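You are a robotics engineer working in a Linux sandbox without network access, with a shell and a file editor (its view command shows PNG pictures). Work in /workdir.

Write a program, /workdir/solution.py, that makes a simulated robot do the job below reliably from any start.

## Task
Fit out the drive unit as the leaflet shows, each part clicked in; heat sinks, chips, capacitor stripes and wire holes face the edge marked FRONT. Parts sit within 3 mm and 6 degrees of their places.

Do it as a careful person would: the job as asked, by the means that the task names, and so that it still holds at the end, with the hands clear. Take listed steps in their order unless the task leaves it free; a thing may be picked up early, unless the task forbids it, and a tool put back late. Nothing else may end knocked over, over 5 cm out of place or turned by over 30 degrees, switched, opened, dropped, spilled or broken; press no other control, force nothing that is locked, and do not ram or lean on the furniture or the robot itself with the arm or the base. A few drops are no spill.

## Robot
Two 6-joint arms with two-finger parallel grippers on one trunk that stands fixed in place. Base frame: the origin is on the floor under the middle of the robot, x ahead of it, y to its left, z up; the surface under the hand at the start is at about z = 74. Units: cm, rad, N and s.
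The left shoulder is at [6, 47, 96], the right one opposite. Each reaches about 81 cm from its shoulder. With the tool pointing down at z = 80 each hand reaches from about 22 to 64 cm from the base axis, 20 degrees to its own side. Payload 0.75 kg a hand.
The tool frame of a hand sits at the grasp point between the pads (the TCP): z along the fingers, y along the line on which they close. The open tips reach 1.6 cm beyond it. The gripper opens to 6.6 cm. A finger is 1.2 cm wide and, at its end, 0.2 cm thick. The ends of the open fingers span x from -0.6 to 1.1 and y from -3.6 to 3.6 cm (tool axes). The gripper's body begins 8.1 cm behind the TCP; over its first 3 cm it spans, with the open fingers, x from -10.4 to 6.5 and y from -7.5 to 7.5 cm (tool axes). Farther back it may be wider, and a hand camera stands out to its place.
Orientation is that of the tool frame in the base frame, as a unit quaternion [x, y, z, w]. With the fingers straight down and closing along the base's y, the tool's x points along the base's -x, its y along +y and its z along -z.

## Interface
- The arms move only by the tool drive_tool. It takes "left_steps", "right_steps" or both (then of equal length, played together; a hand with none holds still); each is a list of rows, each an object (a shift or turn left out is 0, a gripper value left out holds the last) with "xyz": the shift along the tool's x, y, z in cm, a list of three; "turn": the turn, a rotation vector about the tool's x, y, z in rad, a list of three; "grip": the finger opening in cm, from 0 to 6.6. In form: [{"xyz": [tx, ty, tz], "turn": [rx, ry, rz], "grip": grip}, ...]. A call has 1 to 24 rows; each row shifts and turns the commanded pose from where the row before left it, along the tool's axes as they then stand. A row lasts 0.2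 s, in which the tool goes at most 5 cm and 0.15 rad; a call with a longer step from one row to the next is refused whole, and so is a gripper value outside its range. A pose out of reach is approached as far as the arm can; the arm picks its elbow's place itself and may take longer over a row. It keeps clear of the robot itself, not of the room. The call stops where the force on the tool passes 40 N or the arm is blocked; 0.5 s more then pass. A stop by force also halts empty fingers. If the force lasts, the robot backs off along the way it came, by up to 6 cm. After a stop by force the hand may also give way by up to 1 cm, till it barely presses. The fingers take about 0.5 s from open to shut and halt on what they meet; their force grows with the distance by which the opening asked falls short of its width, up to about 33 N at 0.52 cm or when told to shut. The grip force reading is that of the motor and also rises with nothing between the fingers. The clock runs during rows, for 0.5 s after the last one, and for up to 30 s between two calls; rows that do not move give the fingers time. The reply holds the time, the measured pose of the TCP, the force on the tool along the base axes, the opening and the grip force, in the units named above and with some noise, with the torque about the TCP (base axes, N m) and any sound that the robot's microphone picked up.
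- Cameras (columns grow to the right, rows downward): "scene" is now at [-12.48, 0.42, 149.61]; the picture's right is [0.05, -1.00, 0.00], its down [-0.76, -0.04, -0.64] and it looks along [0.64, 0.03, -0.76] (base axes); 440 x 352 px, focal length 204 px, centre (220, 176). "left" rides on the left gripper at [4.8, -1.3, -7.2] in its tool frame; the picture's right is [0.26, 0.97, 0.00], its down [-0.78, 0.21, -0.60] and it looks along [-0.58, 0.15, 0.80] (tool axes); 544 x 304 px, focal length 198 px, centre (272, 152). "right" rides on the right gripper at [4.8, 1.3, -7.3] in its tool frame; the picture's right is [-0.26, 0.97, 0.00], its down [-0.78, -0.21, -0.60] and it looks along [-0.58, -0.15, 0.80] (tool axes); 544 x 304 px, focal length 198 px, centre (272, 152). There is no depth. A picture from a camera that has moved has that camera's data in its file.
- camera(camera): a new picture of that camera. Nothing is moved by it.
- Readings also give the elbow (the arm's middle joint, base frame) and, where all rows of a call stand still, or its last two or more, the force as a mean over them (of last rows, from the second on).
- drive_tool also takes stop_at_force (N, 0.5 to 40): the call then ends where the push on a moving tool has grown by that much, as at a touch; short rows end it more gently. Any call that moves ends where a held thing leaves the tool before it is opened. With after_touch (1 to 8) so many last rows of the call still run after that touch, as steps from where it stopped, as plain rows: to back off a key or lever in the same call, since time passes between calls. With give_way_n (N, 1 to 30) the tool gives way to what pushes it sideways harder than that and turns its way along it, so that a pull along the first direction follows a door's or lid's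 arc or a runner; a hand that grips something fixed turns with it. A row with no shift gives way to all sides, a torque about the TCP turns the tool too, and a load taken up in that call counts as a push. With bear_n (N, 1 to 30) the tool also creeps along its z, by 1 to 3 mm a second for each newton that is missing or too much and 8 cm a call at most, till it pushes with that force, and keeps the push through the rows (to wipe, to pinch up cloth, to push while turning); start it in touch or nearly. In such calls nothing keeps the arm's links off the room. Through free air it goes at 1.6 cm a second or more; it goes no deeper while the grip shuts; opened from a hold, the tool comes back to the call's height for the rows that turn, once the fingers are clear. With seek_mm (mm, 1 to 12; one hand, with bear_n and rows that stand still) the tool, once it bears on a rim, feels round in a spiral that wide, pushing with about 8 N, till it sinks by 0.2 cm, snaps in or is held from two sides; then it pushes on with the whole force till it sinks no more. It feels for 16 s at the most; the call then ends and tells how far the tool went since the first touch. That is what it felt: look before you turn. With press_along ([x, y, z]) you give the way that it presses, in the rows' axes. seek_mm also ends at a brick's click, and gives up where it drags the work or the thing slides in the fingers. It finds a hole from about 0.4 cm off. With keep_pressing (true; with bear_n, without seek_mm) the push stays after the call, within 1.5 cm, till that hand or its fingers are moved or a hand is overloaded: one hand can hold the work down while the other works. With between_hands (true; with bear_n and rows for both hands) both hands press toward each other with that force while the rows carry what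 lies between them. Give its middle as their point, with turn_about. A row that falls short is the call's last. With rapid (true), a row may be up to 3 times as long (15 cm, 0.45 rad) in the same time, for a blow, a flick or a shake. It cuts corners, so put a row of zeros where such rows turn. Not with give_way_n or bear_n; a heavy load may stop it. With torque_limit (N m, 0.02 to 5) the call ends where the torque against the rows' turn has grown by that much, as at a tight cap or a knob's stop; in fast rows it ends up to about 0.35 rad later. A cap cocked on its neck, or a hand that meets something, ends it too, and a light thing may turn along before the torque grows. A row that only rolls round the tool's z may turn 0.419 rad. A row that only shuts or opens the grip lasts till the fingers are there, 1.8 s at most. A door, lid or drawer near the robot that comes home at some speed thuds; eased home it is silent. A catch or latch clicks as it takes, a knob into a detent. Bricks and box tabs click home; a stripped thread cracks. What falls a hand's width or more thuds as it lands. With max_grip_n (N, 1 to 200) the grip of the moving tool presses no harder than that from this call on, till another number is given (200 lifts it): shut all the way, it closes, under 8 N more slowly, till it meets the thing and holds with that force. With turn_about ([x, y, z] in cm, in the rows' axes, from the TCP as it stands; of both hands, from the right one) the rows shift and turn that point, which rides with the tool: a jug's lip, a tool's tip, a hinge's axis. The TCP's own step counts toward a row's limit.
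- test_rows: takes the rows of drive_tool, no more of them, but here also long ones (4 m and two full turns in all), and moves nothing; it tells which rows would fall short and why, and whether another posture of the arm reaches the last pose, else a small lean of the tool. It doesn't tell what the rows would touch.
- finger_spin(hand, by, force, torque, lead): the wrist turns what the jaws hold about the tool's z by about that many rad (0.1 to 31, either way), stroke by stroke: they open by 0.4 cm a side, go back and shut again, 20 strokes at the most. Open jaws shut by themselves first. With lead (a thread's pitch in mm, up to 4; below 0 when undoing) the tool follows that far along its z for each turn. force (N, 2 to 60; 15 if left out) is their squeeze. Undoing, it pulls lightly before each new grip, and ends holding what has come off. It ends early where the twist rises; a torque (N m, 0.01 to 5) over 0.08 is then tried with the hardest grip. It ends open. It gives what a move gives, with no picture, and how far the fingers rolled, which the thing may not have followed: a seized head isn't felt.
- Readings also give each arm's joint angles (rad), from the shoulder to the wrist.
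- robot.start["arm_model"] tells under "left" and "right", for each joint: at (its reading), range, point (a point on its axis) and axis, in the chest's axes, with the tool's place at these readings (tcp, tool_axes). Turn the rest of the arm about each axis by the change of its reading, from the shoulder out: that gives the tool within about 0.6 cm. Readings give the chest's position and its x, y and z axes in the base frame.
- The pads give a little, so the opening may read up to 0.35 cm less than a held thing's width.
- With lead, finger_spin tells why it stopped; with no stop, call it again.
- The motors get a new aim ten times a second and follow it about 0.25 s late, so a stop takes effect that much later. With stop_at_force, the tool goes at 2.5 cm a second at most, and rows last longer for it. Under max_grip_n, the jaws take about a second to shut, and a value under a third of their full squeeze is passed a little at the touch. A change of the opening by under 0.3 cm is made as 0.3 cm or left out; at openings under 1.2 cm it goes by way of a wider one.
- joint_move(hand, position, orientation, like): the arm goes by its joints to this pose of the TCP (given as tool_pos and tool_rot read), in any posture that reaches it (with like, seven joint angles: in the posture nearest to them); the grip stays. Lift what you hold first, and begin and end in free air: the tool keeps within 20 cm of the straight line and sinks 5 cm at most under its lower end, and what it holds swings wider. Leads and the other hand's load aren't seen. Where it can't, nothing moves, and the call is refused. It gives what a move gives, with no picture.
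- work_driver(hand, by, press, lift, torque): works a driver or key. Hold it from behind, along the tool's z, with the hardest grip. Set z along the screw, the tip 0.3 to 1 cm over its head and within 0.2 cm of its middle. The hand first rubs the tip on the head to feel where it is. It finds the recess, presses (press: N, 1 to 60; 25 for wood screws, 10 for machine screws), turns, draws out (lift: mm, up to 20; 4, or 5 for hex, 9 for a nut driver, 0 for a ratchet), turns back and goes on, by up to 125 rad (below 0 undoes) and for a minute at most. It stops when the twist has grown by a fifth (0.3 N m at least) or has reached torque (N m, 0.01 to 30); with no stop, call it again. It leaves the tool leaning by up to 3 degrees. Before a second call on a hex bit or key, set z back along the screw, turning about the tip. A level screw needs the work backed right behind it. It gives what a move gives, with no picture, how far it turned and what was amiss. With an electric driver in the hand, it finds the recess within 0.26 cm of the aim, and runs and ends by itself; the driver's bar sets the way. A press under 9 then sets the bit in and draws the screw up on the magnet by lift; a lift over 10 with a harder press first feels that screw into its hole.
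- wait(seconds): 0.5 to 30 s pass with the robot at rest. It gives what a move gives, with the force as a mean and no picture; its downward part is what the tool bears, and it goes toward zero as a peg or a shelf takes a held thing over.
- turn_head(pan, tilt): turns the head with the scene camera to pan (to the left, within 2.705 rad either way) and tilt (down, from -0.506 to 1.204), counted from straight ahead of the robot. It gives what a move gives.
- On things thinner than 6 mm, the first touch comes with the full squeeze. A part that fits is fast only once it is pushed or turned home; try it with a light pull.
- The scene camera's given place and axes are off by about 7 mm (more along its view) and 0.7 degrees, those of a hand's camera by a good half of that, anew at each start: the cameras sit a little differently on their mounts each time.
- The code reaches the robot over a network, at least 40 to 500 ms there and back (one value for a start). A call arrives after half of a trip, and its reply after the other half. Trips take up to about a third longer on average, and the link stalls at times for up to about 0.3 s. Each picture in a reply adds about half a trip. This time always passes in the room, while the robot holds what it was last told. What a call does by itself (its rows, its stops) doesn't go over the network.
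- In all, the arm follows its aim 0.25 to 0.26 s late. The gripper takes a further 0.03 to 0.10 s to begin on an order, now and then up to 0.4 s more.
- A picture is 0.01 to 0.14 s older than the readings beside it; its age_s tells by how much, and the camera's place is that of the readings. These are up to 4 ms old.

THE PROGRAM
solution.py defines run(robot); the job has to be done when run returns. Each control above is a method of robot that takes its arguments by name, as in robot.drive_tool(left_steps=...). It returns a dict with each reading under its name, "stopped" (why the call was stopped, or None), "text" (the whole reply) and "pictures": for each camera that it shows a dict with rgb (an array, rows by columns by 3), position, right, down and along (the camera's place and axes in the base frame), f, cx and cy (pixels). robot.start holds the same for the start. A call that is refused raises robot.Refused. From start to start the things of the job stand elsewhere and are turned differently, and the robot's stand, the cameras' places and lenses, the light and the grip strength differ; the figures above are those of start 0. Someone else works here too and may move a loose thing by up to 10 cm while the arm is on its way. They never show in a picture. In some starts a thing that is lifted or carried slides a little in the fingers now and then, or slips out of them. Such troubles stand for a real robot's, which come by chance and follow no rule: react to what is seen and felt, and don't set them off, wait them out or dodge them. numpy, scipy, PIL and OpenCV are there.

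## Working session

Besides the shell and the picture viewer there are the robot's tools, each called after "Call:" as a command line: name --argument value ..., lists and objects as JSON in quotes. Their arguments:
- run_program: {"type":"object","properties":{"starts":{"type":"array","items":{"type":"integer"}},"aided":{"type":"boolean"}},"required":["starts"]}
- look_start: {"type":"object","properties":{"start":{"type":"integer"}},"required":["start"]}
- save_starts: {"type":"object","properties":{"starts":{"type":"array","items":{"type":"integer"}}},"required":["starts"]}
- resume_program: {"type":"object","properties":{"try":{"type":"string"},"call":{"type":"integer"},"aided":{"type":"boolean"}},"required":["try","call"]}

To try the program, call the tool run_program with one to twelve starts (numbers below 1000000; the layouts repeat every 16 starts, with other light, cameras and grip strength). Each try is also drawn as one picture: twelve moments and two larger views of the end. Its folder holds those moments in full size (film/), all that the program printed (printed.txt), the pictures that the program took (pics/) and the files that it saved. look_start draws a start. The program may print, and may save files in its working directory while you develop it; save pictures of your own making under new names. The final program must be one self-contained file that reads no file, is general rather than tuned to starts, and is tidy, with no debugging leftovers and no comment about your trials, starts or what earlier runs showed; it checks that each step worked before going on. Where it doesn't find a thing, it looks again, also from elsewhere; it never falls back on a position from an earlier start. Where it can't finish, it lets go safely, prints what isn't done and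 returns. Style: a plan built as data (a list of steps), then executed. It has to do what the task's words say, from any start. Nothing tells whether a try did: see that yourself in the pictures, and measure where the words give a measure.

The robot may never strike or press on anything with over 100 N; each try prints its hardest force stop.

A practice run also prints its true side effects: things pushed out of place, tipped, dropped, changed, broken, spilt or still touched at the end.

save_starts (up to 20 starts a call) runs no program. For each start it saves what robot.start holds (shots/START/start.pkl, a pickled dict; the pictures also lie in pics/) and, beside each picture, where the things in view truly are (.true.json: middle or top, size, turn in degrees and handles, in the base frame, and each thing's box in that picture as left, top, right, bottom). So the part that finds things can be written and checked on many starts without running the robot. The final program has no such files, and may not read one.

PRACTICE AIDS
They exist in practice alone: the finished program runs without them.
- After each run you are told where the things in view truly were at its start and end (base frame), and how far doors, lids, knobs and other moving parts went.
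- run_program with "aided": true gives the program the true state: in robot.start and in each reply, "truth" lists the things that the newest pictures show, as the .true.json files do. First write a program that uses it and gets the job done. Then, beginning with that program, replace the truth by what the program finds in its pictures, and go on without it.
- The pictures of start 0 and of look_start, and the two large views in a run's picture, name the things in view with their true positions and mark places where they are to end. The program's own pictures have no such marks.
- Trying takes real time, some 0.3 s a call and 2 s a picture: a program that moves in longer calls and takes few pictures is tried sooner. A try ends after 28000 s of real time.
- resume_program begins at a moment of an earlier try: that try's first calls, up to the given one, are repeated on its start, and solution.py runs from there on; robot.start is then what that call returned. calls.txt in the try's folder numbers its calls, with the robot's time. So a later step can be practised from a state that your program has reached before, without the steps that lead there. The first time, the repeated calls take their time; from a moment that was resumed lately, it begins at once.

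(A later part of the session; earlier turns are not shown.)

View /workdir/tmp/m.png

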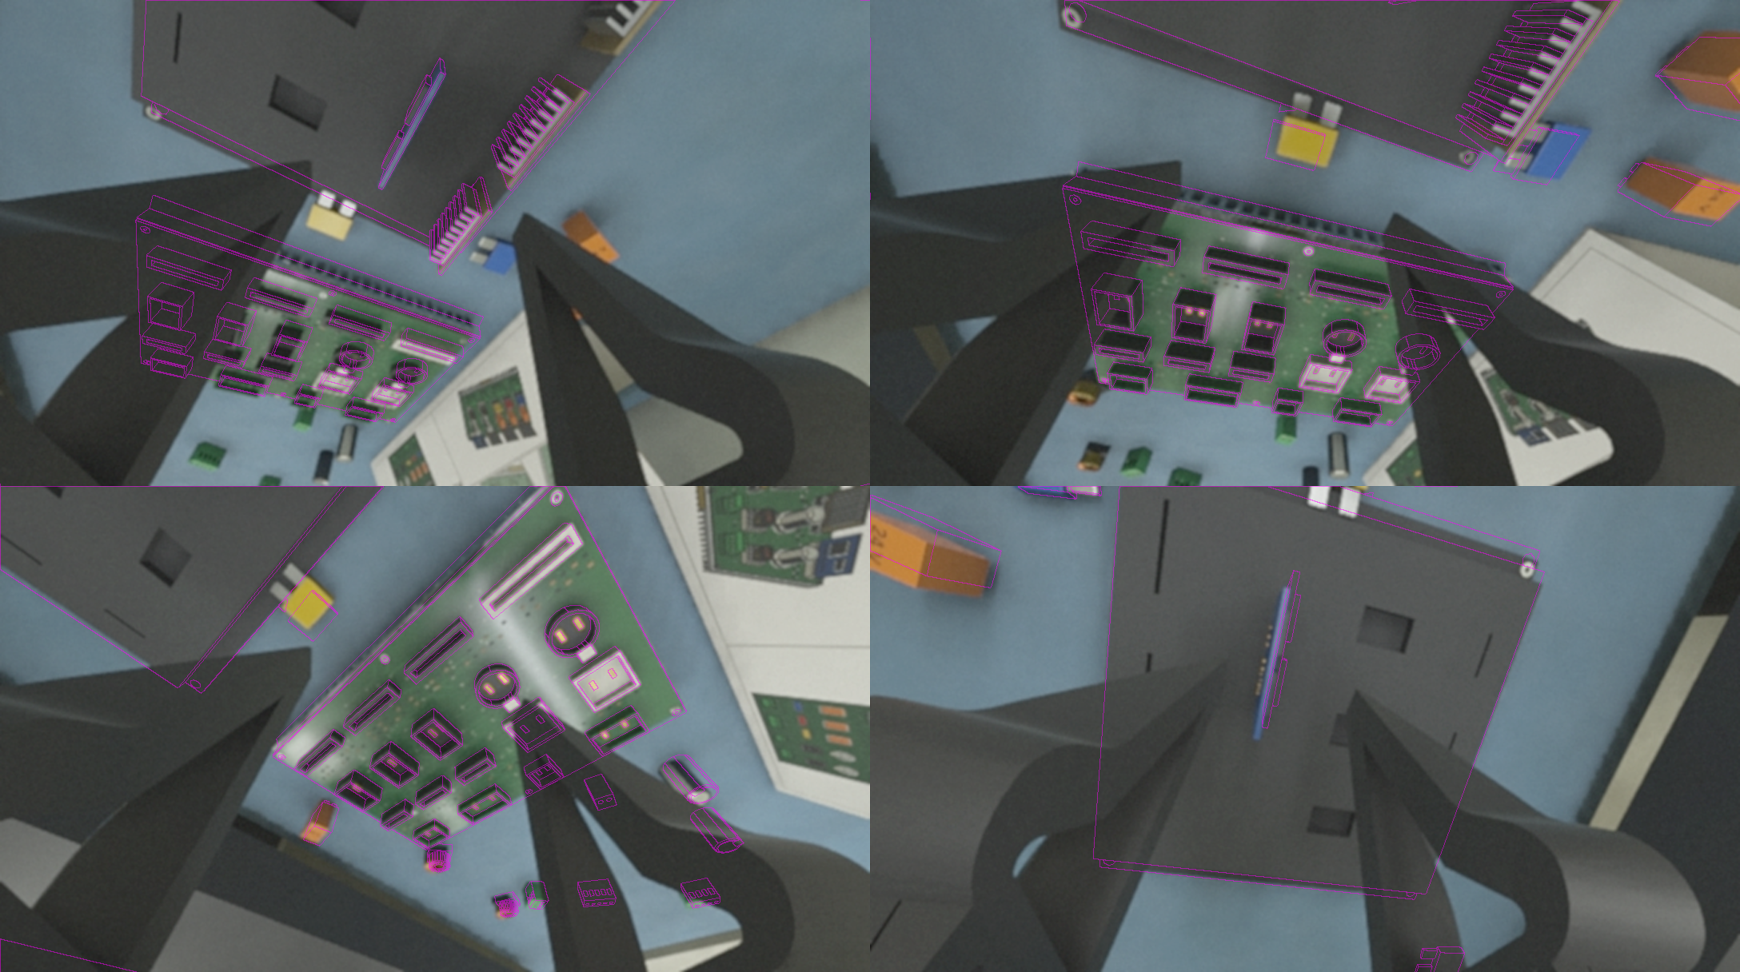

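```bash
cd /workdir && ls src tmp && wc -l src/*.py
```

```text
src:
a_geom.py
b_shapes.py
b_things.py
c_vision.py
d_arm.py
e_room.py
e_scan.py
f_body.py
g_eyes.py
h_plan.py
i_work.py

tmp:
BP.json
D.npy
FP.json
PP.json
a.png
a1.py
a2.py
a3.py
a4.py
a5.py
a6.py
a7.py
a8.py
b.png
base.py
bundle.py
c.png
chokes.pkl
cols.pkl
crops.py
dev.py
e1.py
exp1.py
exp2.py
exp3.py
f1.py
fitboard.py
fitboard2.py
fitfinger.py
fitparts.py
h1.py
h2.py
kin.py
kin2.py
kin3.py
lay.py
lens.py
lib.py
m.png
mk.sh
models.py
mont.py
mounts.pkl
o.png
o1
o2
ortho.py
parts.py
pj.py
poses.pkl
replay.py
resnap.py
room101.pkl
room102.pkl
room107.pkl
room108.pkl
room109.pkl
room110.pkl
room111.pkl
room96.pkl
room98.pkl
room99.pkl
sub.py
t1.py
t2.py
t3.py
t4.py
t5.py
t6.py
t7.py
t8.py
t9.py
   104 src/a_geom.py
    74 src/b_shapes.py
   176 src/b_things.py
   239 src/c_vision.py
   131 src/d_arm.py
   185 src/e_room.py
   218 src/e_scan.py
   220 src/f_body.py
   285 src/g_eyes.py
   226 src/h_plan.py
   239 src/i_work.py
  2097 total
```

```bash
cd /workdir && cat src/a_geom.py src/b_shapes.py src/b_things.py
```

```text
"""Fits out the drive unit: finds each part, brings it to its socket and clicks it in."""
import itertools
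from collections import Counter, namedtuple
from contextlib import suppress
from copy import copy
from functools import cached_property, lru_cache, partial

import cv2
import numpy as np
from scipy import sparse
from scipy.spatial.distance import cdist
from scipy.spatial.transform import Rotation

cv2.setNumThreads(1)

# ---------------------------------------------------------------- geometry (cm, rad; poses are 4 x 4)

X, Y, Z = np.eye(3)
DEG = np.pi / 180
norm = np.linalg.norm


def rot_x(a):
    c, s = np.cos(a), np.sin(a)
    return np.array([[1, 0, 0], [0, c, -s], [0, s, c]])


def rot_y(a):
    c, s = np.cos(a), np.sin(a)
    return np.array([[c, 0, s], [0, 1, 0], [-s, 0, c]])


def rot_z(a):
    c, s = np.cos(a), np.sin(a)
    return np.array([[c, -s, 0], [s, c, 0], [0, 0, 1]])


def rot_of(vector):
    return cv2.Rodrigues(np.asarray(vector, float))[0]


def vector_of(rot):
    return Rotation.from_matrix(rot).as_rotvec()


def pose_of(place=(0, 0, 0), rot=None):
    pose = np.eye(4)
    pose[:3, 3] = place
    if rot is not None:
        pose[:3, :3] = rot
    return pose


def inverse(pose):
    return pose_of(-pose[:3, 3] @ pose[:3, :3], pose[:3, :3].T)


def carry(pose, points):
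    return np.asarray(points) @ pose[:3, :3].T + pose[:3, 3]


def shifted(pose, shift):
    return pose_of(pose[:3, 3] + shift, pose[:3, :3])


def level(pose):
    """The nearest pose that stands flat on the table."""
    return pose_of((*pose[:2, 3], TABLE), rot_z(np.arctan2(pose[1, 0], pose[0, 0])))


def stepped(pose, step):
    """The pose after a shift and a turn along its own axes."""
    return pose @ pose_of(step[:3], rot_of(step[3:]))


def step_between(start, end):
    rel = inverse(start) @ end
    return np.r_[rel[:3, 3], vector_of(rel[:3, :3])]


def apart(a, b):
    """Distance and angle between two poses."""
    step = step_between(a, b)
    return norm(step[:3]), norm(step[3:])


def cross_matrix(v):
    return np.array([[0, -v[2], v[1]], [v[2], 0, -v[0]], [-v[1], v[0], 0]])


def adjoint(pose):
    """Turns a small step along the axes of a pose into one along the axes of its parent frame."""
    out = np.zeros((6, 6))
    out[:3, :3] = out[3:, 3:] = pose[:3, :3]
    out[:3, 3:] = cross_matrix(pose[:3, 3]) @ pose[:3, :3]
    return out


def belief(rot, shift, turn):
    """Information matrix of a pose with spreads given along the axes of its parent frame."""
    both = adjoint(pose_of(rot=rot))
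    return both.T @ np.diag(np.r_[shift * np.ones(3), turn * np.ones(3)] ** -2.0) @ both


# ---------------------------------------------------------------- what the things look like

PAINT = dict(
    mat=(94, 118, 127), pcb=(60, 104, 62), black=(58, 59, 56), white=(200, 198, 182), gold=(190, 160, 75),
    steel=(170, 172, 153), leaf=(58, 112, 62), green=(78, 140, 80), orange=(200, 116, 52), red=(162, 51, 42),
    yellow=(192, 165, 42), blue=(48, 82, 138), navy=(56, 78, 116), tan=(132, 120, 82), copper=(150, 115, 48),
    hole=(20, 19, 16), sleeve=(54, 70, 76), fin=(80, 81, 76))


class Shape:
    """A surface made of painted quadrilaterals; those of one patch share a shade."""

    def __init__(self):
        self.quads, self.patch, self.paints, self.dims = [], [], [], []

    def add(self, quads, paint, dim=1.0):
        self.quads += list(quads)
        self.patch += [len(self.paints)] * len(quads)
        self.paints.append(paint)
        self.dims.append(dim)

    def band(self, lower, upper, paint, share=1, dim=1.0):
        """The skin between two loops that run anticlockwise."""
        quads = np.stack([lower, np.roll(lower, -1, 0), np.roll(upper, -1, 0), upper], 1)
        for i in range(0, len(quads), share):
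            self.add(quads[i:i + share], paint, dim)

    def cap(self, loop, paint, dim=1.0):
        last = len(loop) - 1
        self.add([loop[[i, i + 1, last - i - 1, last - i]] for i in range(len(loop) // 2 - 1)], paint, dim)

    def box(self, x, y, size, bottom, top, paint, lid=None):
        lower, upper = oblong(x, y, size, bottom), oblong(x, y, size, top)
        self.band(lower, upper, paint)
        self.cap(upper, lid or paint)
        self.cap(lower[::-1], paint)

    def well(self, outer, inner, top, paint, share=1):
        """A wall on the loop outer, round a floor whose edge is the loop inner."""
        rims = [loop * (1, 1, 0) + top * Z for loop in (outer, inner)]
        self.band(outer, rims[0], paint, share)
        self.band(rims[0], rims[1], paint, len(outer))
        self.band(rims[1], inner, paint, share, 0.85)
        self.cap(inner, paint, 0.85)

    def join(self, other, pose):
        self.quads += list(carry(pose, other.quads))
        self.patch += list(other.patch + len(self.paints))
        self.paints += other.paints
        self.dims += other.dims

    def done(self):
        self.quads, self.patch = np.array(self.quads, float), np.array(self.patch)
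        q = self.quads
        normals = np.zeros((len(self.paints), 3))
        np.add.at(normals, self.patch, np.cross(q[:, 2] - q[:, 0], q[:, 3] - q[:, 1]))
        self.normals = normals / (norm(normals, axis=1, keepdims=True) + 1e-9)
        self.colours = np.array([PAINT[p] for p in self.paints]) * np.array(self.dims)[:, None]
        self.low, self.high = q.min((0, 1)), q.max((0, 1))
        self.middle = (self.low + self.high) / 2
        self.corners = np.array(list(itertools.product(*zip(self.low, self.high))))
        return self


def oblong(x, y, size, z):
    return np.array([[-.5, -.5, 0], [.5, -.5, 0], [.5, .5, 0], [-.5, .5, 0]]) * (*size, 0) + (x, y, z)


def circle(x, y, radius, z, n=20):
    a = np.arange(n) * 2 * np.pi / n
    radius = radius * np.sqrt(2 * np.pi / n / np.sin(2 * np.pi / n))
    return np.c_[x + radius * np.cos(a), y + radius * np.sin(a), np.full(n, z)]


def front_face(x, y, width, bottom, top):
    return np.array([[-.5, 0, bottom], [.5, 0, bottom], [.5, 0, top], [-.5, 0, top]]) * (width, 0, 1) + (x, y, 0)


def card_shape(length, paint):
    shape = Shape()
    shape.box(0, 0, (length, 0.24), 1.0, 5.2, paint)
    shape.box(0, 0, (length - 1.4, 0.24), 0, 1.0, paint)
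    if paint == 'tan':
        shape.box(0, -0.245, (4.2, 0.25), 1.9, 5.0, 'fin', 'white')
        for x in np.linspace(-2.03, 2.03, 9):
            shape.box(x, -0.745, (0.16, 0.75), 1.9, 5.0, 'fin', 'white')
    else:
        shape.box(-1.25, -0.26, (2.05, 0.28), 2.25, 4.3, 'black')
        shape.box(1.5, -0.26, (1.9, 0.28), 3.3, 4.3, 'black')
    return shape.done()


def relay_shape():
    shape = Shape()
    shape.box(0, 0, (1.8, 2.8), 0.6, 3.6, 'orange')
    for x, y in itertools.product((-0.46, 0.46), (-0.92, 0.92)):
        shape.box(x, y, (0.5, 0.1), 0, 0.6, 'steel')
    return shape.done()


def capacitor_shape():
    shape = Shape()
    loops = [np.roll(circle(0, 0, radius, z, 16), 5, 0) for radius, z in ((1.23, 0), (1.23, 3.86), (1.12, 3.98), (0.98, 3.98))]
    for lower, upper, paint, share in zip(loops, loops[1:], ('sleeve', 'black', 'black'), (2, 4, 16)):
        shape.band(lower, upper, paint, share)
    shape.paints[0] = 'steel'
    shape.cap(loops[-1], 'steel')
    shape.cap(loops[0][::-1], 'black')
    shape.box(0, -0.84, (0.95, 0.7), 3.9, 4.0, 'steel', 'white')
    return shape.done()


def choke_shape():
    shape = Shape()
    shape.box(0, 0, (2.8, 2.8), 0, 0.88, 'black')
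    loops = [circle(0, 0, radius, z) for radius, z in ((1.25, 0.88), (1.25, 2.09), (0.52, 2.14))]
    shape.band(*loops[:2], 'copper', 2, 0.7)
    shape.band(*loops[1:], 'copper', 4)
    shape.cap(loops[2], 'hole')
    wire = np.array([[(x, -0.07, z), (x, 0.07, z)] for x, z in ((1.31, 0.88), (1.31, 2.15), (0.52, 2.2))])
    for lower, upper, dim in zip(wire, wire[1:], (0.4, 0.7)):
        for angles in np.split(0.046 + np.arange(24) * np.pi / 12, 8):
            shape.add([np.vstack([lower, upper[::-1]]) @ rot_z(-angle) for angle in angles], 'copper', dim)
    return shape.done()


def fuse_shape(paint):
    shape = Shape()
    shape.box(0, 0, (2.9, 0.86), 1.2, 3.3, paint)
    for x in (-0.83, 0.83):
        shape.box(x, 0, (0.85, 0.2), 0, 1.2, 'steel')
    return shape.done()


def block_shape(ways):
    shape = Shape()
    shape.box(0, 0, (0.76 * ways + 0.2, 1.8), 0, 2.58, 'green')
    for x in (np.arange(ways) - (ways - 1) / 2) * 0.76:
        shape.cap(circle(x, 0.26, 0.23, 2.6, 8), 'steel')
        shape.add([front_face(x, -0.91, 0.46, 1.3, 2.05)], 'hole')
    return shape.done()


def tray_shape():
    shape = Shape()
    shape.box(0, 0, (21.2, 21.6), 0, 1.3, 'black')
    for side in (-1, 1):
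        shape.box(11.25 * side, 0, (1.3, 21.6), 0, 0.4, 'black')
        for y in (-10.2, 10.2):
            shape.cap(circle(11.2 * side, y, 0.35, 0.55, 8), 'steel')
    return shape.done()


def leaflet_shape():
    shape = Shape()
    shape.add([[(0, 21, 0), (0, -21, 0), (13.2, -21, 26.5), (13.2, 21, 26.5)]], 'white')
    return shape.done()


def finger_loops(gap, side):
    """Sections through a finger in the tool's frame, from its tip back."""
    z = np.array([1.6, -1.0, -2.4, -3.2, -4.0, -4.6, -5.2, -5.7, -6.2, -6.8, -9.0])
    near = [0.735, 1.305, 1.604, 1.778, 1.918, 2.617, 2.746, 2.507, 1.951, 2.091, 1.082]
    far = -0.215 - 0.333 * (1.6 - z)
    inner, outer = -0.014 + 0.089 * (1.6 - z), np.minimum(0.134 + 0.403 * (1.6 - z), 2.465)
    return [oblong((a + b) / 2, side * (gap + c + d) / 2, (a - b, d - c), h)
            for a, b, c, d, h in zip(near, far, inner, outer, z)]


def hand_shape(gap, sections=11, part=None, hold=None):
    """The fingers, from their tips back to a section, with what they hold."""
    shape = Shape()
    for side in (1, -1):
        loops = finger_loops(gap, side)[:sections]
        for upper, lower in zip(loops, loops[1:]):
            shape.band(lower, upper, 'black')
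        shape.cap(loops[0], 'black')
    if part:
        shape.join(part.shape, hold)
    return shape.done()


# ---------------------------------------------------------------- the job

TABLE, PCB, FLOOR, SLOT_FLOOR = 74.0, 2.4, 2.6, 0.4
TIP = np.array([0.26, 0, 1.6])
TRAY, LEAFLET = tray_shape(), leaflet_shape()
Socket = namedtuple('Socket', 'outer inner top paint contacts')
Kind = namedtuple('Kind', 'sort shape paint turns socket')
Step = namedtuple('Step', 'part x y')

KINDS = {
    'power card': Kind('card', card_shape(5.4, 'tan'), 'tan', 1, Socket((4.95, 1.2), (4.32, 0.54), 3.5, 'black', 0)),
    'control card': Kind('card', card_shape(6.2, 'navy'), 'navy', 1, Socket((5.78, 1.2), (5.1, 0.54), 3.5, 'white', 0)),
    'relay': Kind('relay', relay_shape(), 'orange', 2, Socket((2.33, 3.32), (2.0, 3.0), 3.9, 'black', 0.45)),
    'capacitor': Kind('capacitor', capacitor_shape(), 'sleeve', 1, Socket((3.04, 3.04), (2.62, 2.62), 3.35, 'black', 0.62)),
    'choke': Kind('choke', choke_shape(), 'copper', 4, Socket((3.4, 3.4), (2.94, 2.94), 3.2, 'white', 0.7))}
for colour in ('blue', 'red', 'yellow'):
    KINDS[f'{colour} fuse'] = Kind('fuse', fuse_shape(colour), colour, 2, Socket((3.34, 1.14), (2.74, 0.52), 3.8, 'black', 0))
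for count in (2, 3, 4, 5):
    KINDS[f'{count}-way terminal block'] = Kind('block', block_shape(count), 'green', 1, Socket(
        (0.76 * count + 0.74, 2.34), (0.76 * count + 0.4, 2.0), 3.4, 'leaf', 0.19 * count + 0.05))

# The leaflet's steps. Places are in the board's frame: x to the right seen from FRONT, y to the back.
PLAN = [
    Step('power card', -10.0, 7.2), Step('power card', -3.4, 7.2), Step('power card', 3.2, 7.2),
    Step('control card', 10.1, 7.2),
    Step('relay', -11.0, 2.2), Step('relay', -6.2, 2.2), Step('relay', -1.4, 2.2),
    Step('capacitor', 4.5, 2.4), Step('capacitor', 10.3, 2.4),
    Step('choke', 4.5, -2.4), Step('choke', 10.3, -2.4),
    Step('blue fuse', -11.0, -2.5), Step('red fuse', -6.2, -2.5), Step('yellow fuse', -1.4, -2.5),
    Step('3-way terminal block', -10.8, -7.2), Step('5-way terminal block', -4.0, -7.2),
    Step('2-way terminal block', 2.5, -7.2), Step('4-way terminal block', 9.0, -7.2)]


def twins_of(kind):
    """The turns after which a part is the same as before."""
    return np.array([pose_of(rot=rot_z(2 * np.pi * i / kind.turns)) for i in range(kind.turns)])


def seat_of(step):
    return pose_of((step.x, step.y, FLOOR))


@lru_cache(None)
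def board_shape(filled=()):
    """The drive unit with the parts of these steps in it."""
    shape = Shape()
    loops = [oblong(0, 0, size, z) for size, z in (
        ((27.7, 19.2), 1.0), ((27.7, 19.2), PCB - 0.2), ((27.56, 19.08), PCB - 0.2), ((27.56, 19.08), PCB))]
    for lower, upper, paint in zip(loops, loops[1:], ('fin', 'steel', 'leaf')):
        shape.band(lower, upper, paint)
    shape.cap(loops[-1], 'pcb')
    for x, y in itertools.product((-13.2, 0, 13.2), (-9.0, 9.0)):
        shape.band(circle(x, y, 0.29, PCB + 0.03, 8), circle(x, y, 0.1, PCB + 0.03, 8), 'steel', 8)
    for step in PLAN:
        kind, (_, x, y) = KINDS[step.part], step
        outer, inner, top, paint, contacts = kind.socket
        if kind.sort == 'capacitor':
            shape.well(circle(x, y, outer[0] / 2, PCB), circle(x, y, inner[0] / 2, FLOOR - 0.04), top, paint, 4)
            shape.box(x, y - 1.69, (0.96, 0.79), PCB, 3.44, 'white')
        else:
            shape.well(oblong(x, y, outer, PCB), oblong(x, y, inner, FLOOR - 0.04), top, paint)
        if contacts:
            shape.add([oblong(x + side * contacts, y, (0.33, 0.83), FLOOR - 0.02) for side in (-1, 1)], 'gold')
        if step in filled:
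            shape.join(kind.shape, seat_of(step))
    return shape.done()
```

```bash
cd /workdir && cat src/c_vision.py src/d_arm.py
```

```text
# ---------------------------------------------------------------- drawing shapes and fitting them to pictures


def runs_of(counts):
    """For runs of these lengths: the run of each element and its place in that run."""
    run = np.repeat(np.arange(len(counts), dtype=np.int32), counts)
    return run, np.arange(len(run), dtype=np.int32) - np.repeat((np.cumsum(counts) - counts).astype(np.int32), counts)


def draw(quads, f, cx, cy, width, height):
    """Per pixel the nearest quadrilateral (counted from 1, 0 for none) and its inverse depth."""
    normals = np.cross(quads[:, 2] - quads[:, 0], quads[:, 3] - quads[:, 1])
    offsets = (normals * quads.mean(1)).sum(1)
    shown = np.flatnonzero((offsets < -1e-6) & (quads[..., 2].max(1) > 0.3))
    quads, planes = quads[shown], normals[shown] / offsets[shown, None]
    edges = np.cross(quads, np.roll(quads, -1, 1)) + (1e-18, 0, -1e-12)
    ahead = quads[..., 2].min(1) > 0.05
    v = f * quads[..., 1] / np.maximum(quads[..., 2], 0.05) + cy - 0.5
    first = np.where(ahead, np.ceil(v.min(1)), 0).clip(0, height).astype(int)
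    last = np.where(ahead, np.ceil(v.max(1)), height).clip(0, height).astype(int)
    face, row = runs_of(last - first)
    row = row + first[face]
    y = (row + 0.5 - cy) / f
    a, b, c = edges.T[:, :, face]
    cut = -(b * y + c) / a * f + cx - 0.5
    left = np.ceil(np.where(a < 0, cut, 0).max(0, initial=0).clip(0, width)).astype(int)
    right = np.ceil(np.where(a > 0, cut, width).min(0, initial=width).clip(0, width)).astype(int)
    counts = np.maximum(right - left, 0)
    along = runs_of(counts)[1]
    plane = planes[face] * 2.0 ** 19
    start = plane[:, 0] * (left + 0.5 - cx) / f + plane[:, 1] * y + plane[:, 2]
    near = np.repeat(start.astype('f'), counts) + np.repeat((plane[:, 0] / f).astype('f'), counts) * along.astype('f')
    packed = (near.clip(0, 2 ** 20 - 1).astype(np.int32) << 11) + np.repeat((shown[face] + 1).astype(np.int32), counts)
    canvas = np.zeros(height * width, np.int32)
    np.maximum.at(canvas, np.repeat(row * width + left, counts) + along, packed)
    canvas = canvas.reshape(height, width)
    return canvas & 2047, (canvas >> 11).astype('f') / 2 ** 19


def blur(image, sigma):
    size = 2 * int(2.5 * sigma + 0.5) + 1
    return cv2.GaussianBlur(image, (size, size), sigma)


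def grow(image, by):
    return cv2.dilate(image, np.ones((2 * by + 1, 2 * by + 1), np.uint8))


def shrink(image, by):
    height, width = image.shape[0] // by, image.shape[1] // by
    return cv2.resize(image[:height * by, :width * by], (width, height), interpolation=cv2.INTER_AREA)


def spread(image, weight):
    """Carries the colours of the weighted pixels smoothly over the whole image."""
    small = shrink(np.dstack([image * weight[..., None], weight]), 2)
    field = blur(small, 1.0) + 0.02 * blur(small, 4.0) + 1e-4 * (small.mean((0, 1)) + 1e-6)
    return cv2.resize(field[..., :3] / field[..., 3:], image.shape[1::-1])


def detail(image):
    return blur(image, 0.7) - blur(image, 2.5)


class View:
    """A picture with its camera; free is 1 where the camera's own fingers are not in the way."""

    def __init__(self, picture):
        self.rgb = np.ascontiguousarray(picture['rgb'], np.uint8)
        self.f, self.cx, self.cy = picture['f'], picture['cx'], picture['cy']
        axes = np.array([picture['right'], picture['down'], picture['along']]).T
        self.pose = pose_of(picture['position'], rot_of(vector_of(axes)))
        self.height, self.width = self.rgb.shape[:2]
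        self.free = np.ones((self.height, self.width), 'f')

    def pixels(self, points):
        """Picture places of points in the camera's frame."""
        return points[..., :2] / np.maximum(points[..., 2:], 0.3) * self.f + (self.cx, self.cy)

    def places(self, pixels, height):
        """Where the rays through picture places meet a level plane."""
        flat = (np.asarray(pixels) - (self.cx, self.cy)) / self.f
        rays = flat @ self.pose[:3, :2].T + self.pose[:3, 2]
        return self.pose[:3, 3] + rays * (height - self.pose[2, 3]) / np.minimum(rays[..., 2:], -1e-3)

    def window(self, points, scale, margin=7):
        """Left, top, right and bottom round points, in pixels that are scale times as wide."""
        uv = self.pixels(points) / scale
        size = (self.width // scale, self.height // scale)
        return np.r_[np.clip(uv.min(0) - margin, 0, size), np.clip(uv.max(0) + margin + 1, 0, size)].astype(int)

    def draw(self, quads):
        return draw(quads, self.f, self.cx, self.cy, self.width, self.height)

    def without(self, hidden):
        """This view with more of it hidden."""
        view = copy(self)
        view.free = self.free * (1 - grow(hidden.astype('f'), 1))
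        return view


class Sketch:
    """A shape drawn into a window of a view, with its shades matched to what the view shows."""

    def __init__(self, view, shape, pose, scale, window, trust=6.0):
        left, top, right, bottom = window
        width, height = right - left, bottom - top
        self.f, self.cx, self.cy = view.f / scale, view.cx / scale - left, view.cy / scale - top
        self.size = width, height
        self.fine = 3 if width * height < 16000 else 2
        part = np.s_[top * scale:bottom * scale, left * scale:right * scale]
        self.seen = shrink(view.rgb[part].astype('f'), scale)
        shares, self.near = self.shares(shape, pose)
        glossy = np.array([0] + [p == 'pcb' for p in shape.paints], 'f')
        outside, gloss = (shares @ np.c_[np.eye(len(glossy), 1, dtype='f'), glossy]).T.reshape(2, height, width)
        self.inside = 1 - outside
        self.free = 1 - grow((shrink(view.free[part], scale) < 0.99).astype('f'), 1)
        self.ground = np.zeros_like(self.seen)
        for area in (outside, gloss):
            if area.any():
                self.ground += area[..., None] * spread(self.seen, (grow(1 - area, 1) < 0.01) * self.free)
        up = shape.normals @ (view.pose[2, :3] @ pose[:3, :3])
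        guess = np.vstack([np.zeros(3), shape.colours * (0.58 + 0.42 * up.clip(-0.3, 1))[:, None]]).astype('f')
        solid = ((self.inside - gloss > 0.9) * self.free).ravel()
        gain = (solid @ self.seen.reshape(-1, 3).sum(1) + 3e3) / (solid @ (shares @ guess.sum(1)) + 3e3)
        painted = (1 - glossy)[:, None] * (np.arange(len(glossy)) > 0)[:, None]
        self.guess = guess * np.float32(np.clip(gain, 0.6, 1.5)) * painted
        self.colours = self.guess.copy()
        self.counts = (shares.T @ self.free.ravel())[:, None]
        for _ in range(3 if trust < np.inf else 0):
            miss = (self.seen - self.paint(shares)) * self.free[..., None]
            pull = shares.T @ miss.reshape(-1, 3) + trust * (self.guess - self.colours)
            self.colours += painted * pull / (self.counts + trust)
        self.drawn = self.paint(shares)
        self.drawn += (self.seen - self.drawn) * (1 - self.free[..., None])

    def shares(self, shape, pose):
        """How much of each pixel is ground and each patch; and each pixel's inverse depth."""
        (width, height), n = self.size, self.fine
        quads, patch = carry(pose, shape.quads), np.r_[0, shape.patch + 1]
        faces, near = draw(quads, self.f * n, self.cx * n, self.cy * n, width * n, height * n)
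        labels = patch.astype(np.int32)[faces.reshape(height, n, width, n).transpose(0, 2, 1, 3).ravel()]
        parts = (np.full(len(labels), 1 / n ** 2, 'f'), labels, np.arange(0, len(labels) + 1, n * n, dtype=np.int32))
        return sparse.csr_matrix(parts, shape=(width * height, len(shape.paints) + 1)), grow(near, 1)[1::n, 1::n]

    def paint(self, shares):
        return blur((shares @ self.colours).reshape(self.seen.shape) + self.ground, 0.55)

    def slopes(self, pose):
        """The telling pixels, their points on the shape and how their colours change with the pose."""
        self.model = detail(self.drawn)
        du, dv = (cv2.Sobel(self.model, -1, *d, ksize=1, scale=0.5) for d in ((1, 0), (0, 1)))
        near = grow(self.near, 1)
        near = np.where(near > 0, near, grow(near, 2))
        usable = (near > 0) & (grow(1 - self.free, 1) == 0) & (cv2.transform(du * du + dv * dv, np.ones((1, 3))) > 1.0)
        usable[:2] = usable[-2:] = usable[:, :2] = usable[:, -2:] = False
        v, u = np.nonzero(usable)
        thin = len(u) // 6000 + 1
        v, u = v[::thin], u[::thin]
        rays = np.c_[(u + 0.5 - self.cx) / self.f, (v + 0.5 - self.cy) / self.f, np.ones(len(u))]
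        points = carry(inverse(pose), rays / near[v, u, None])
        flows = [(pose[i, :3] - rays[:, i, None] * pose[2, :3]) * (self.f * near[v, u, None]) for i in (0, 1)]
        flow_u, flow_v = (np.hstack([flow, np.cross(points, flow)]).astype('f')[:, None] for flow in flows)
        return v, u, points, du[v, u, :, None] * flow_u + dv[v, u, :, None] * flow_v


class Fit:
    """The pose of a shape in a camera's frame, the information on it and how well the picture agrees (0 to 1)."""

    def __init__(self, view, shape, pose, scales, prior, expected=None):
        self.pose, self.info, self.match, self.sketch = pose, np.zeros((6, 6)), 0.0, None
        expected = pose if expected is None else expected
        for scale in scales:
            window = view.window(carry(self.pose, shape.corners), scale)
            if min(window[2:] - window[:2]) < 8:
                return
            self.sketch = Sketch(view, shape, self.pose, scale, window, 6.0 if scale == 1 else 20.0)
            self.improve(self.sketch, prior, expected)

    def improve(self, sketch, prior, expected):
        v, u, points, slopes = sketch.slopes(self.pose)
        if len(u) < 12:
            self.match = 0.0
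            return
        seen, wanted, flat = detail(sketch.seen), sketch.model[v, u], slopes.reshape(-1, 6)
        plot = np.zeros(sketch.free.shape, 'f')
        plot[v, u] = 1
        density = cv2.blur(plot, (5, 5))[v, u]
        for _ in range(5):
            p = carry(self.pose, points)
            places = p[:, :2] / p[:, 2:] * sketch.f + (sketch.cx - 0.5, sketch.cy - 0.5)
            found = cv2.remap(seen, places.astype('f')[None], None, cv2.INTER_LINEAR)[0]
            miss = found - wanted
            plot[v, u] = np.einsum('ij,ij->i', miss, miss)
            weight = 0.15 / (12 + cv2.blur(plot, (5, 5))[v, u] / density)
            weighted = flat * np.repeat(weight, 3)[:, None]
            self.info = (weighted.T @ flat).astype(float)
            pull = prior @ step_between(self.pose, expected) - weighted.T @ miss.ravel()
            self.pose = stepped(self.pose, np.linalg.solve(self.info + prior, pull))
        even = 1 / (150 + blur(cv2.transform(sketch.model ** 2, np.ones((1, 3))), 2.0)[v, u, None])
        self.match = float((even * found * wanted).sum() / np.sqrt((even * found ** 2).sum() * (even * wanted ** 2).sum() + 1e-9))

    def evidence(self):
        """How much of the picture's fine detail the shape accounts for."""
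        if self.sketch is None:
            return 0.0
        seen = detail(self.sketch.seen)
        plain, rest = (np.log(40 + (d * d).sum(2)) for d in (seen, seen - self.sketch.model))
        return float(((plain - rest) * (grow(self.sketch.inside, 3) > 0) * (1 - grow(1 - self.sketch.free, 2))).sum())


def slide(view, shape, pose, scale, reach, rolls=(0,)):
    """Turns a pose about the camera to where the shape, slid by up to reach pixels, agrees best."""
    best = (-np.inf, pose)
    pad = int(reach / scale) + 1
    for roll in rolls:
        middle = carry(pose, (shape.low + shape.high) / 2)
        rolled = pose_of(rot=rot_of(middle / norm(middle) * roll)) @ pose
        window = view.window(carry(rolled, shape.corners), scale, pad + 3)
        if min(window[2:] - window[:2]) < 8:
            continue
        sketch = Sketch(view, shape, rolled, scale, window, np.inf)
        free = 1 - grow(1 - sketch.free, 1)
        v, u = np.nonzero(sketch.inside * free)
        if len(u) < 5:
            continue
        seen, drawn = (d * (free / np.sqrt(blur((d * d).sum(2), 2.0) + 100))[..., None]
                       for d in (detail(sketch.seen), detail(sketch.drawn)))
        drawn *= grow(sketch.inside, 2)[..., None]
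        scores = cv2.matchTemplate(np.pad(seen, ((pad, pad), (pad, pad), (0, 0))), drawn, cv2.TM_CCORR)
        scores /= (drawn ** 2).sum() + 1e-6
        _, score, _, at = cv2.minMaxLoc(scores)
        if score > best[0]:
            a = np.array([u.mean() + 0.5 - sketch.cx, v.mean() + 0.5 - sketch.cy, sketch.f])
            b = a + (at[0] - pad, at[1] - pad, 0)
            best = (score, pose_of(rot=rot_of(np.cross(a, b) / norm(a) / norm(b))) @ rolled)
    return best


# ---------------------------------------------------------------- the arms

UPPER_ARM, FOREARM, HAND = 30.594, 30.0, 20.0
OPEN = 6.6
DOWN = np.diag([-1.0, 1.0, -1.0])
# Waist, upper arm from the vertical, elbow bend, forearm roll, wrist pitch, wrist spin.
LOWEST = np.array([-2.0, -0.9, 0.36, -2.85, 0.25, -2.88])
HIGHEST = np.array([2.0, 1.385, 2.8, 2.85, 2.06, 2.88])
# How far each joint trails its command.
PLAY = np.array([0.0021, 0.016, 0.0065, 0.0025, 0.0025, 0.002])
# In N cm for each rad.
STIFFNESS = np.array([150, 275, 320, 130, 140, 50]) * 100.0
# Spreads of an arm's errors: six joint zeros, the place of its base, the seat of its gripper.
ARM_SPREADS = np.r_[0.012, 0.012, 0.015, 0.05, 0.05, 0.05, 0.6, 0.6, 0.6, 0.15, 0.1, 0.15, 0.006, 0.006, 0.006]


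def turns(axis, angles):
    """Rotations about the x, y or z axis (0, 1, 2) for an array of angles."""
    i, j = (axis + 1) % 3, (axis + 2) % 3
    out = np.zeros(np.shape(angles) + (3, 3))
    out[..., axis, axis] = 1
    out[..., i, i] = out[..., j, j] = np.cos(angles)
    out[..., j, i] = np.sin(angles)
    out[..., i, j] = -out[..., j, i]
    return out


def poses_of(places, rots):
    out = np.zeros(np.broadcast_shapes(np.shape(places)[:-1], np.shape(rots)[:-2]) + (4, 4))
    out[..., :3, :3], out[..., :3, 3], out[..., 3, 3] = rots, places, 1
    return out


def slack(joints):
    """How far the joints stay within their working ranges; below 0 they are outside."""
    return np.minimum(joints - LOWEST, HIGHEST - joints).min(-1)


class Arm:
    """One arm. Poses are true ones, except aim and reading, which are as the motors count."""

    def __init__(self, name, start):
        self.name, self.side = name, 1 if name == 'left' else -1
        self.shoulder = np.array([6.0, 47.0 * self.side, 96.0])
        self.errors = np.zeros(len(ARM_SPREADS))
        self.note(start)
        self.aim, self.strain = self.reading, np.zeros(6)
        along, right = np.array([-0.577, 0.153 * self.side, 0.8023]), np.array([0.2563 * self.side, 0.9666, 0])
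        self.mount = pose_of((4.82, -1.28 * self.side, -7.25), rot_of(vector_of(np.c_[right, np.cross(along, right), along])))
        self.part = self.hold = None

    def note(self, reply):
        turn = Rotation.from_quat(reply[f'{self.name}_tool_rot'])
        self.reading = pose_of(reply[f'{self.name}_tool_pos'], turn.as_matrix())
        self.gap = reply[f'{self.name}_finger_gap']

    def links(self, joints):
        """Elbow, wrist and tool pose for joint angles."""
        waist, upper, bend, roll, pitch, spin = np.moveaxis(joints, -1, 0)
        base = turns(2, waist)
        fore = base @ turns(1, upper + bend)
        rot = fore @ turns(2, roll) @ turns(1, pitch) @ turns(2, spin)
        elbow = self.shoulder + UPPER_ARM * (base @ turns(1, upper))[..., 2]
        wrist = elbow + FOREARM * fore[..., 2]
        return elbow, wrist, poses_of(wrist + HAND * rot[..., 2], rot)

    def angles(self, poses):
        """Joint angles of a faultless arm for tool poses; out of reach, the elbow is straight."""
        wrist = poses[..., :3, 3] - HAND * poses[..., :3, 2] - self.shoulder
        span = norm(wrist, axis=-1)
        waist = np.arctan2(wrist[..., 1], wrist[..., 0])
        bend = np.arccos(np.clip((span ** 2 - UPPER_ARM ** 2 - FOREARM ** 2) / (2 * UPPER_ARM * FOREARM), -1, 1))
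        upper = np.arccos(wrist[..., 2] / span) - np.arctan2(FOREARM * np.sin(bend), UPPER_ARM + FOREARM * np.cos(bend))
        rest = np.swapaxes(turns(2, waist) @ turns(1, upper + bend), -1, -2) @ poses[..., :3, :3]
        return np.stack([waist, upper, bend, np.arctan2(rest[..., 1, 2], rest[..., 0, 2]),
                         np.arccos(rest[..., 2, 2].clip(-1, 1)), np.arctan2(rest[..., 2, 1], -rest[..., 2, 0])], -1)

    def joints_for(self, poses):
        """True joint angles for true tool poses."""
        return self.angles(pose_of(-self.errors[6:9]) @ poses @ inverse(stepped(np.eye(4), self.errors[9:])))

    def counted(self, joints):
        """The pose that the motors count at true joint angles."""
        return self.links(joints - self.errors[:6])[2]

    def truly(self, reading, errors=None):
        errors = self.errors if errors is None else errors
        return stepped(shifted(self.links(self.angles(reading) + errors[:6])[2], errors[6:9]), errors[9:])

    @property
    def pose(self):
        return self.truly(self.reading)

    @property
    def joints(self):
        return self.angles(self.reading) + self.errors[:6]

    def slopes(self, point):
        """How a point of the hand moves with each joint."""
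        places = self.links(self.joints + 1e-4 * np.eye(7, 6, -1))[2][:, :3] @ np.r_[point, 1]
        return (places[1:] - places[0]).T / 1e-4

    def change_for(self, point, shift):
        """Joint changes that shift a point of the hand a little and spare the joints with much friction."""
        slopes = self.slopes(point)[:len(shift)]
        shares = slopes * (1, len(shift) - 2, 0, 0.3, 1, 0)
        return np.linalg.solve(shares @ slopes.T + 2 * np.eye(len(shift)), shift) @ shares

    def fingers(self, view, mount=None):
        quads = carry(inverse(self.mount if mount is None else mount), hand_shape(self.gap).quads)
        return (view.draw(quads)[0] > 0).astype('f')

    def find_mount(self, views):
        """Finds where the camera sits on the gripper from the outline of the fingers in several views."""
        images = [blur(view.rgb.astype('f'), 0.6) for view in views]
        lit = [(a.max(2) > 125) | ((a.max(2) - a.min(2) > 24) & (a.max(2) > 80)) for a in images]
        dark = cv2.morphologyEx((np.mean(lit, 0) < 0.2).astype('f'), cv2.MORPH_OPEN, np.ones((3, 3)))
        weights = np.zeros((views[0].height // 2, views[0].width // 2), 'f')
        weights[:120] = shrink(grow(self.fingers(views[0]), 16), 2)[:120]
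        weights[:, 70:200] *= 2.5
        prior, step = 3 / np.repeat((0.3, 0.005), 3) ** 2, np.zeros(6)
        for sigma in (6, 6, 4, 3, 2, 2, 1.2, 1.2, 1.2):
            drawn, *others = (blur(shrink(self.fingers(views[0], stepped(self.mount, step + d)), 2), sigma).ravel()
                              for d in np.eye(7, 6, -1) * np.repeat((0.04, 0.004), 3))
            slopes = (np.array(others) - drawn) / np.repeat((0.04, 0.004), 3)[:, None]
            miss = blur(shrink(dark, 2), sigma).ravel() - drawn
            weighted = slopes * weights.ravel() / (1 + (miss / 0.3) ** 2)
            step += np.linalg.solve(weighted @ slopes.T + np.diag(prior), weighted @ miss - prior * step)
        self.mount = stepped(self.mount, step)
```

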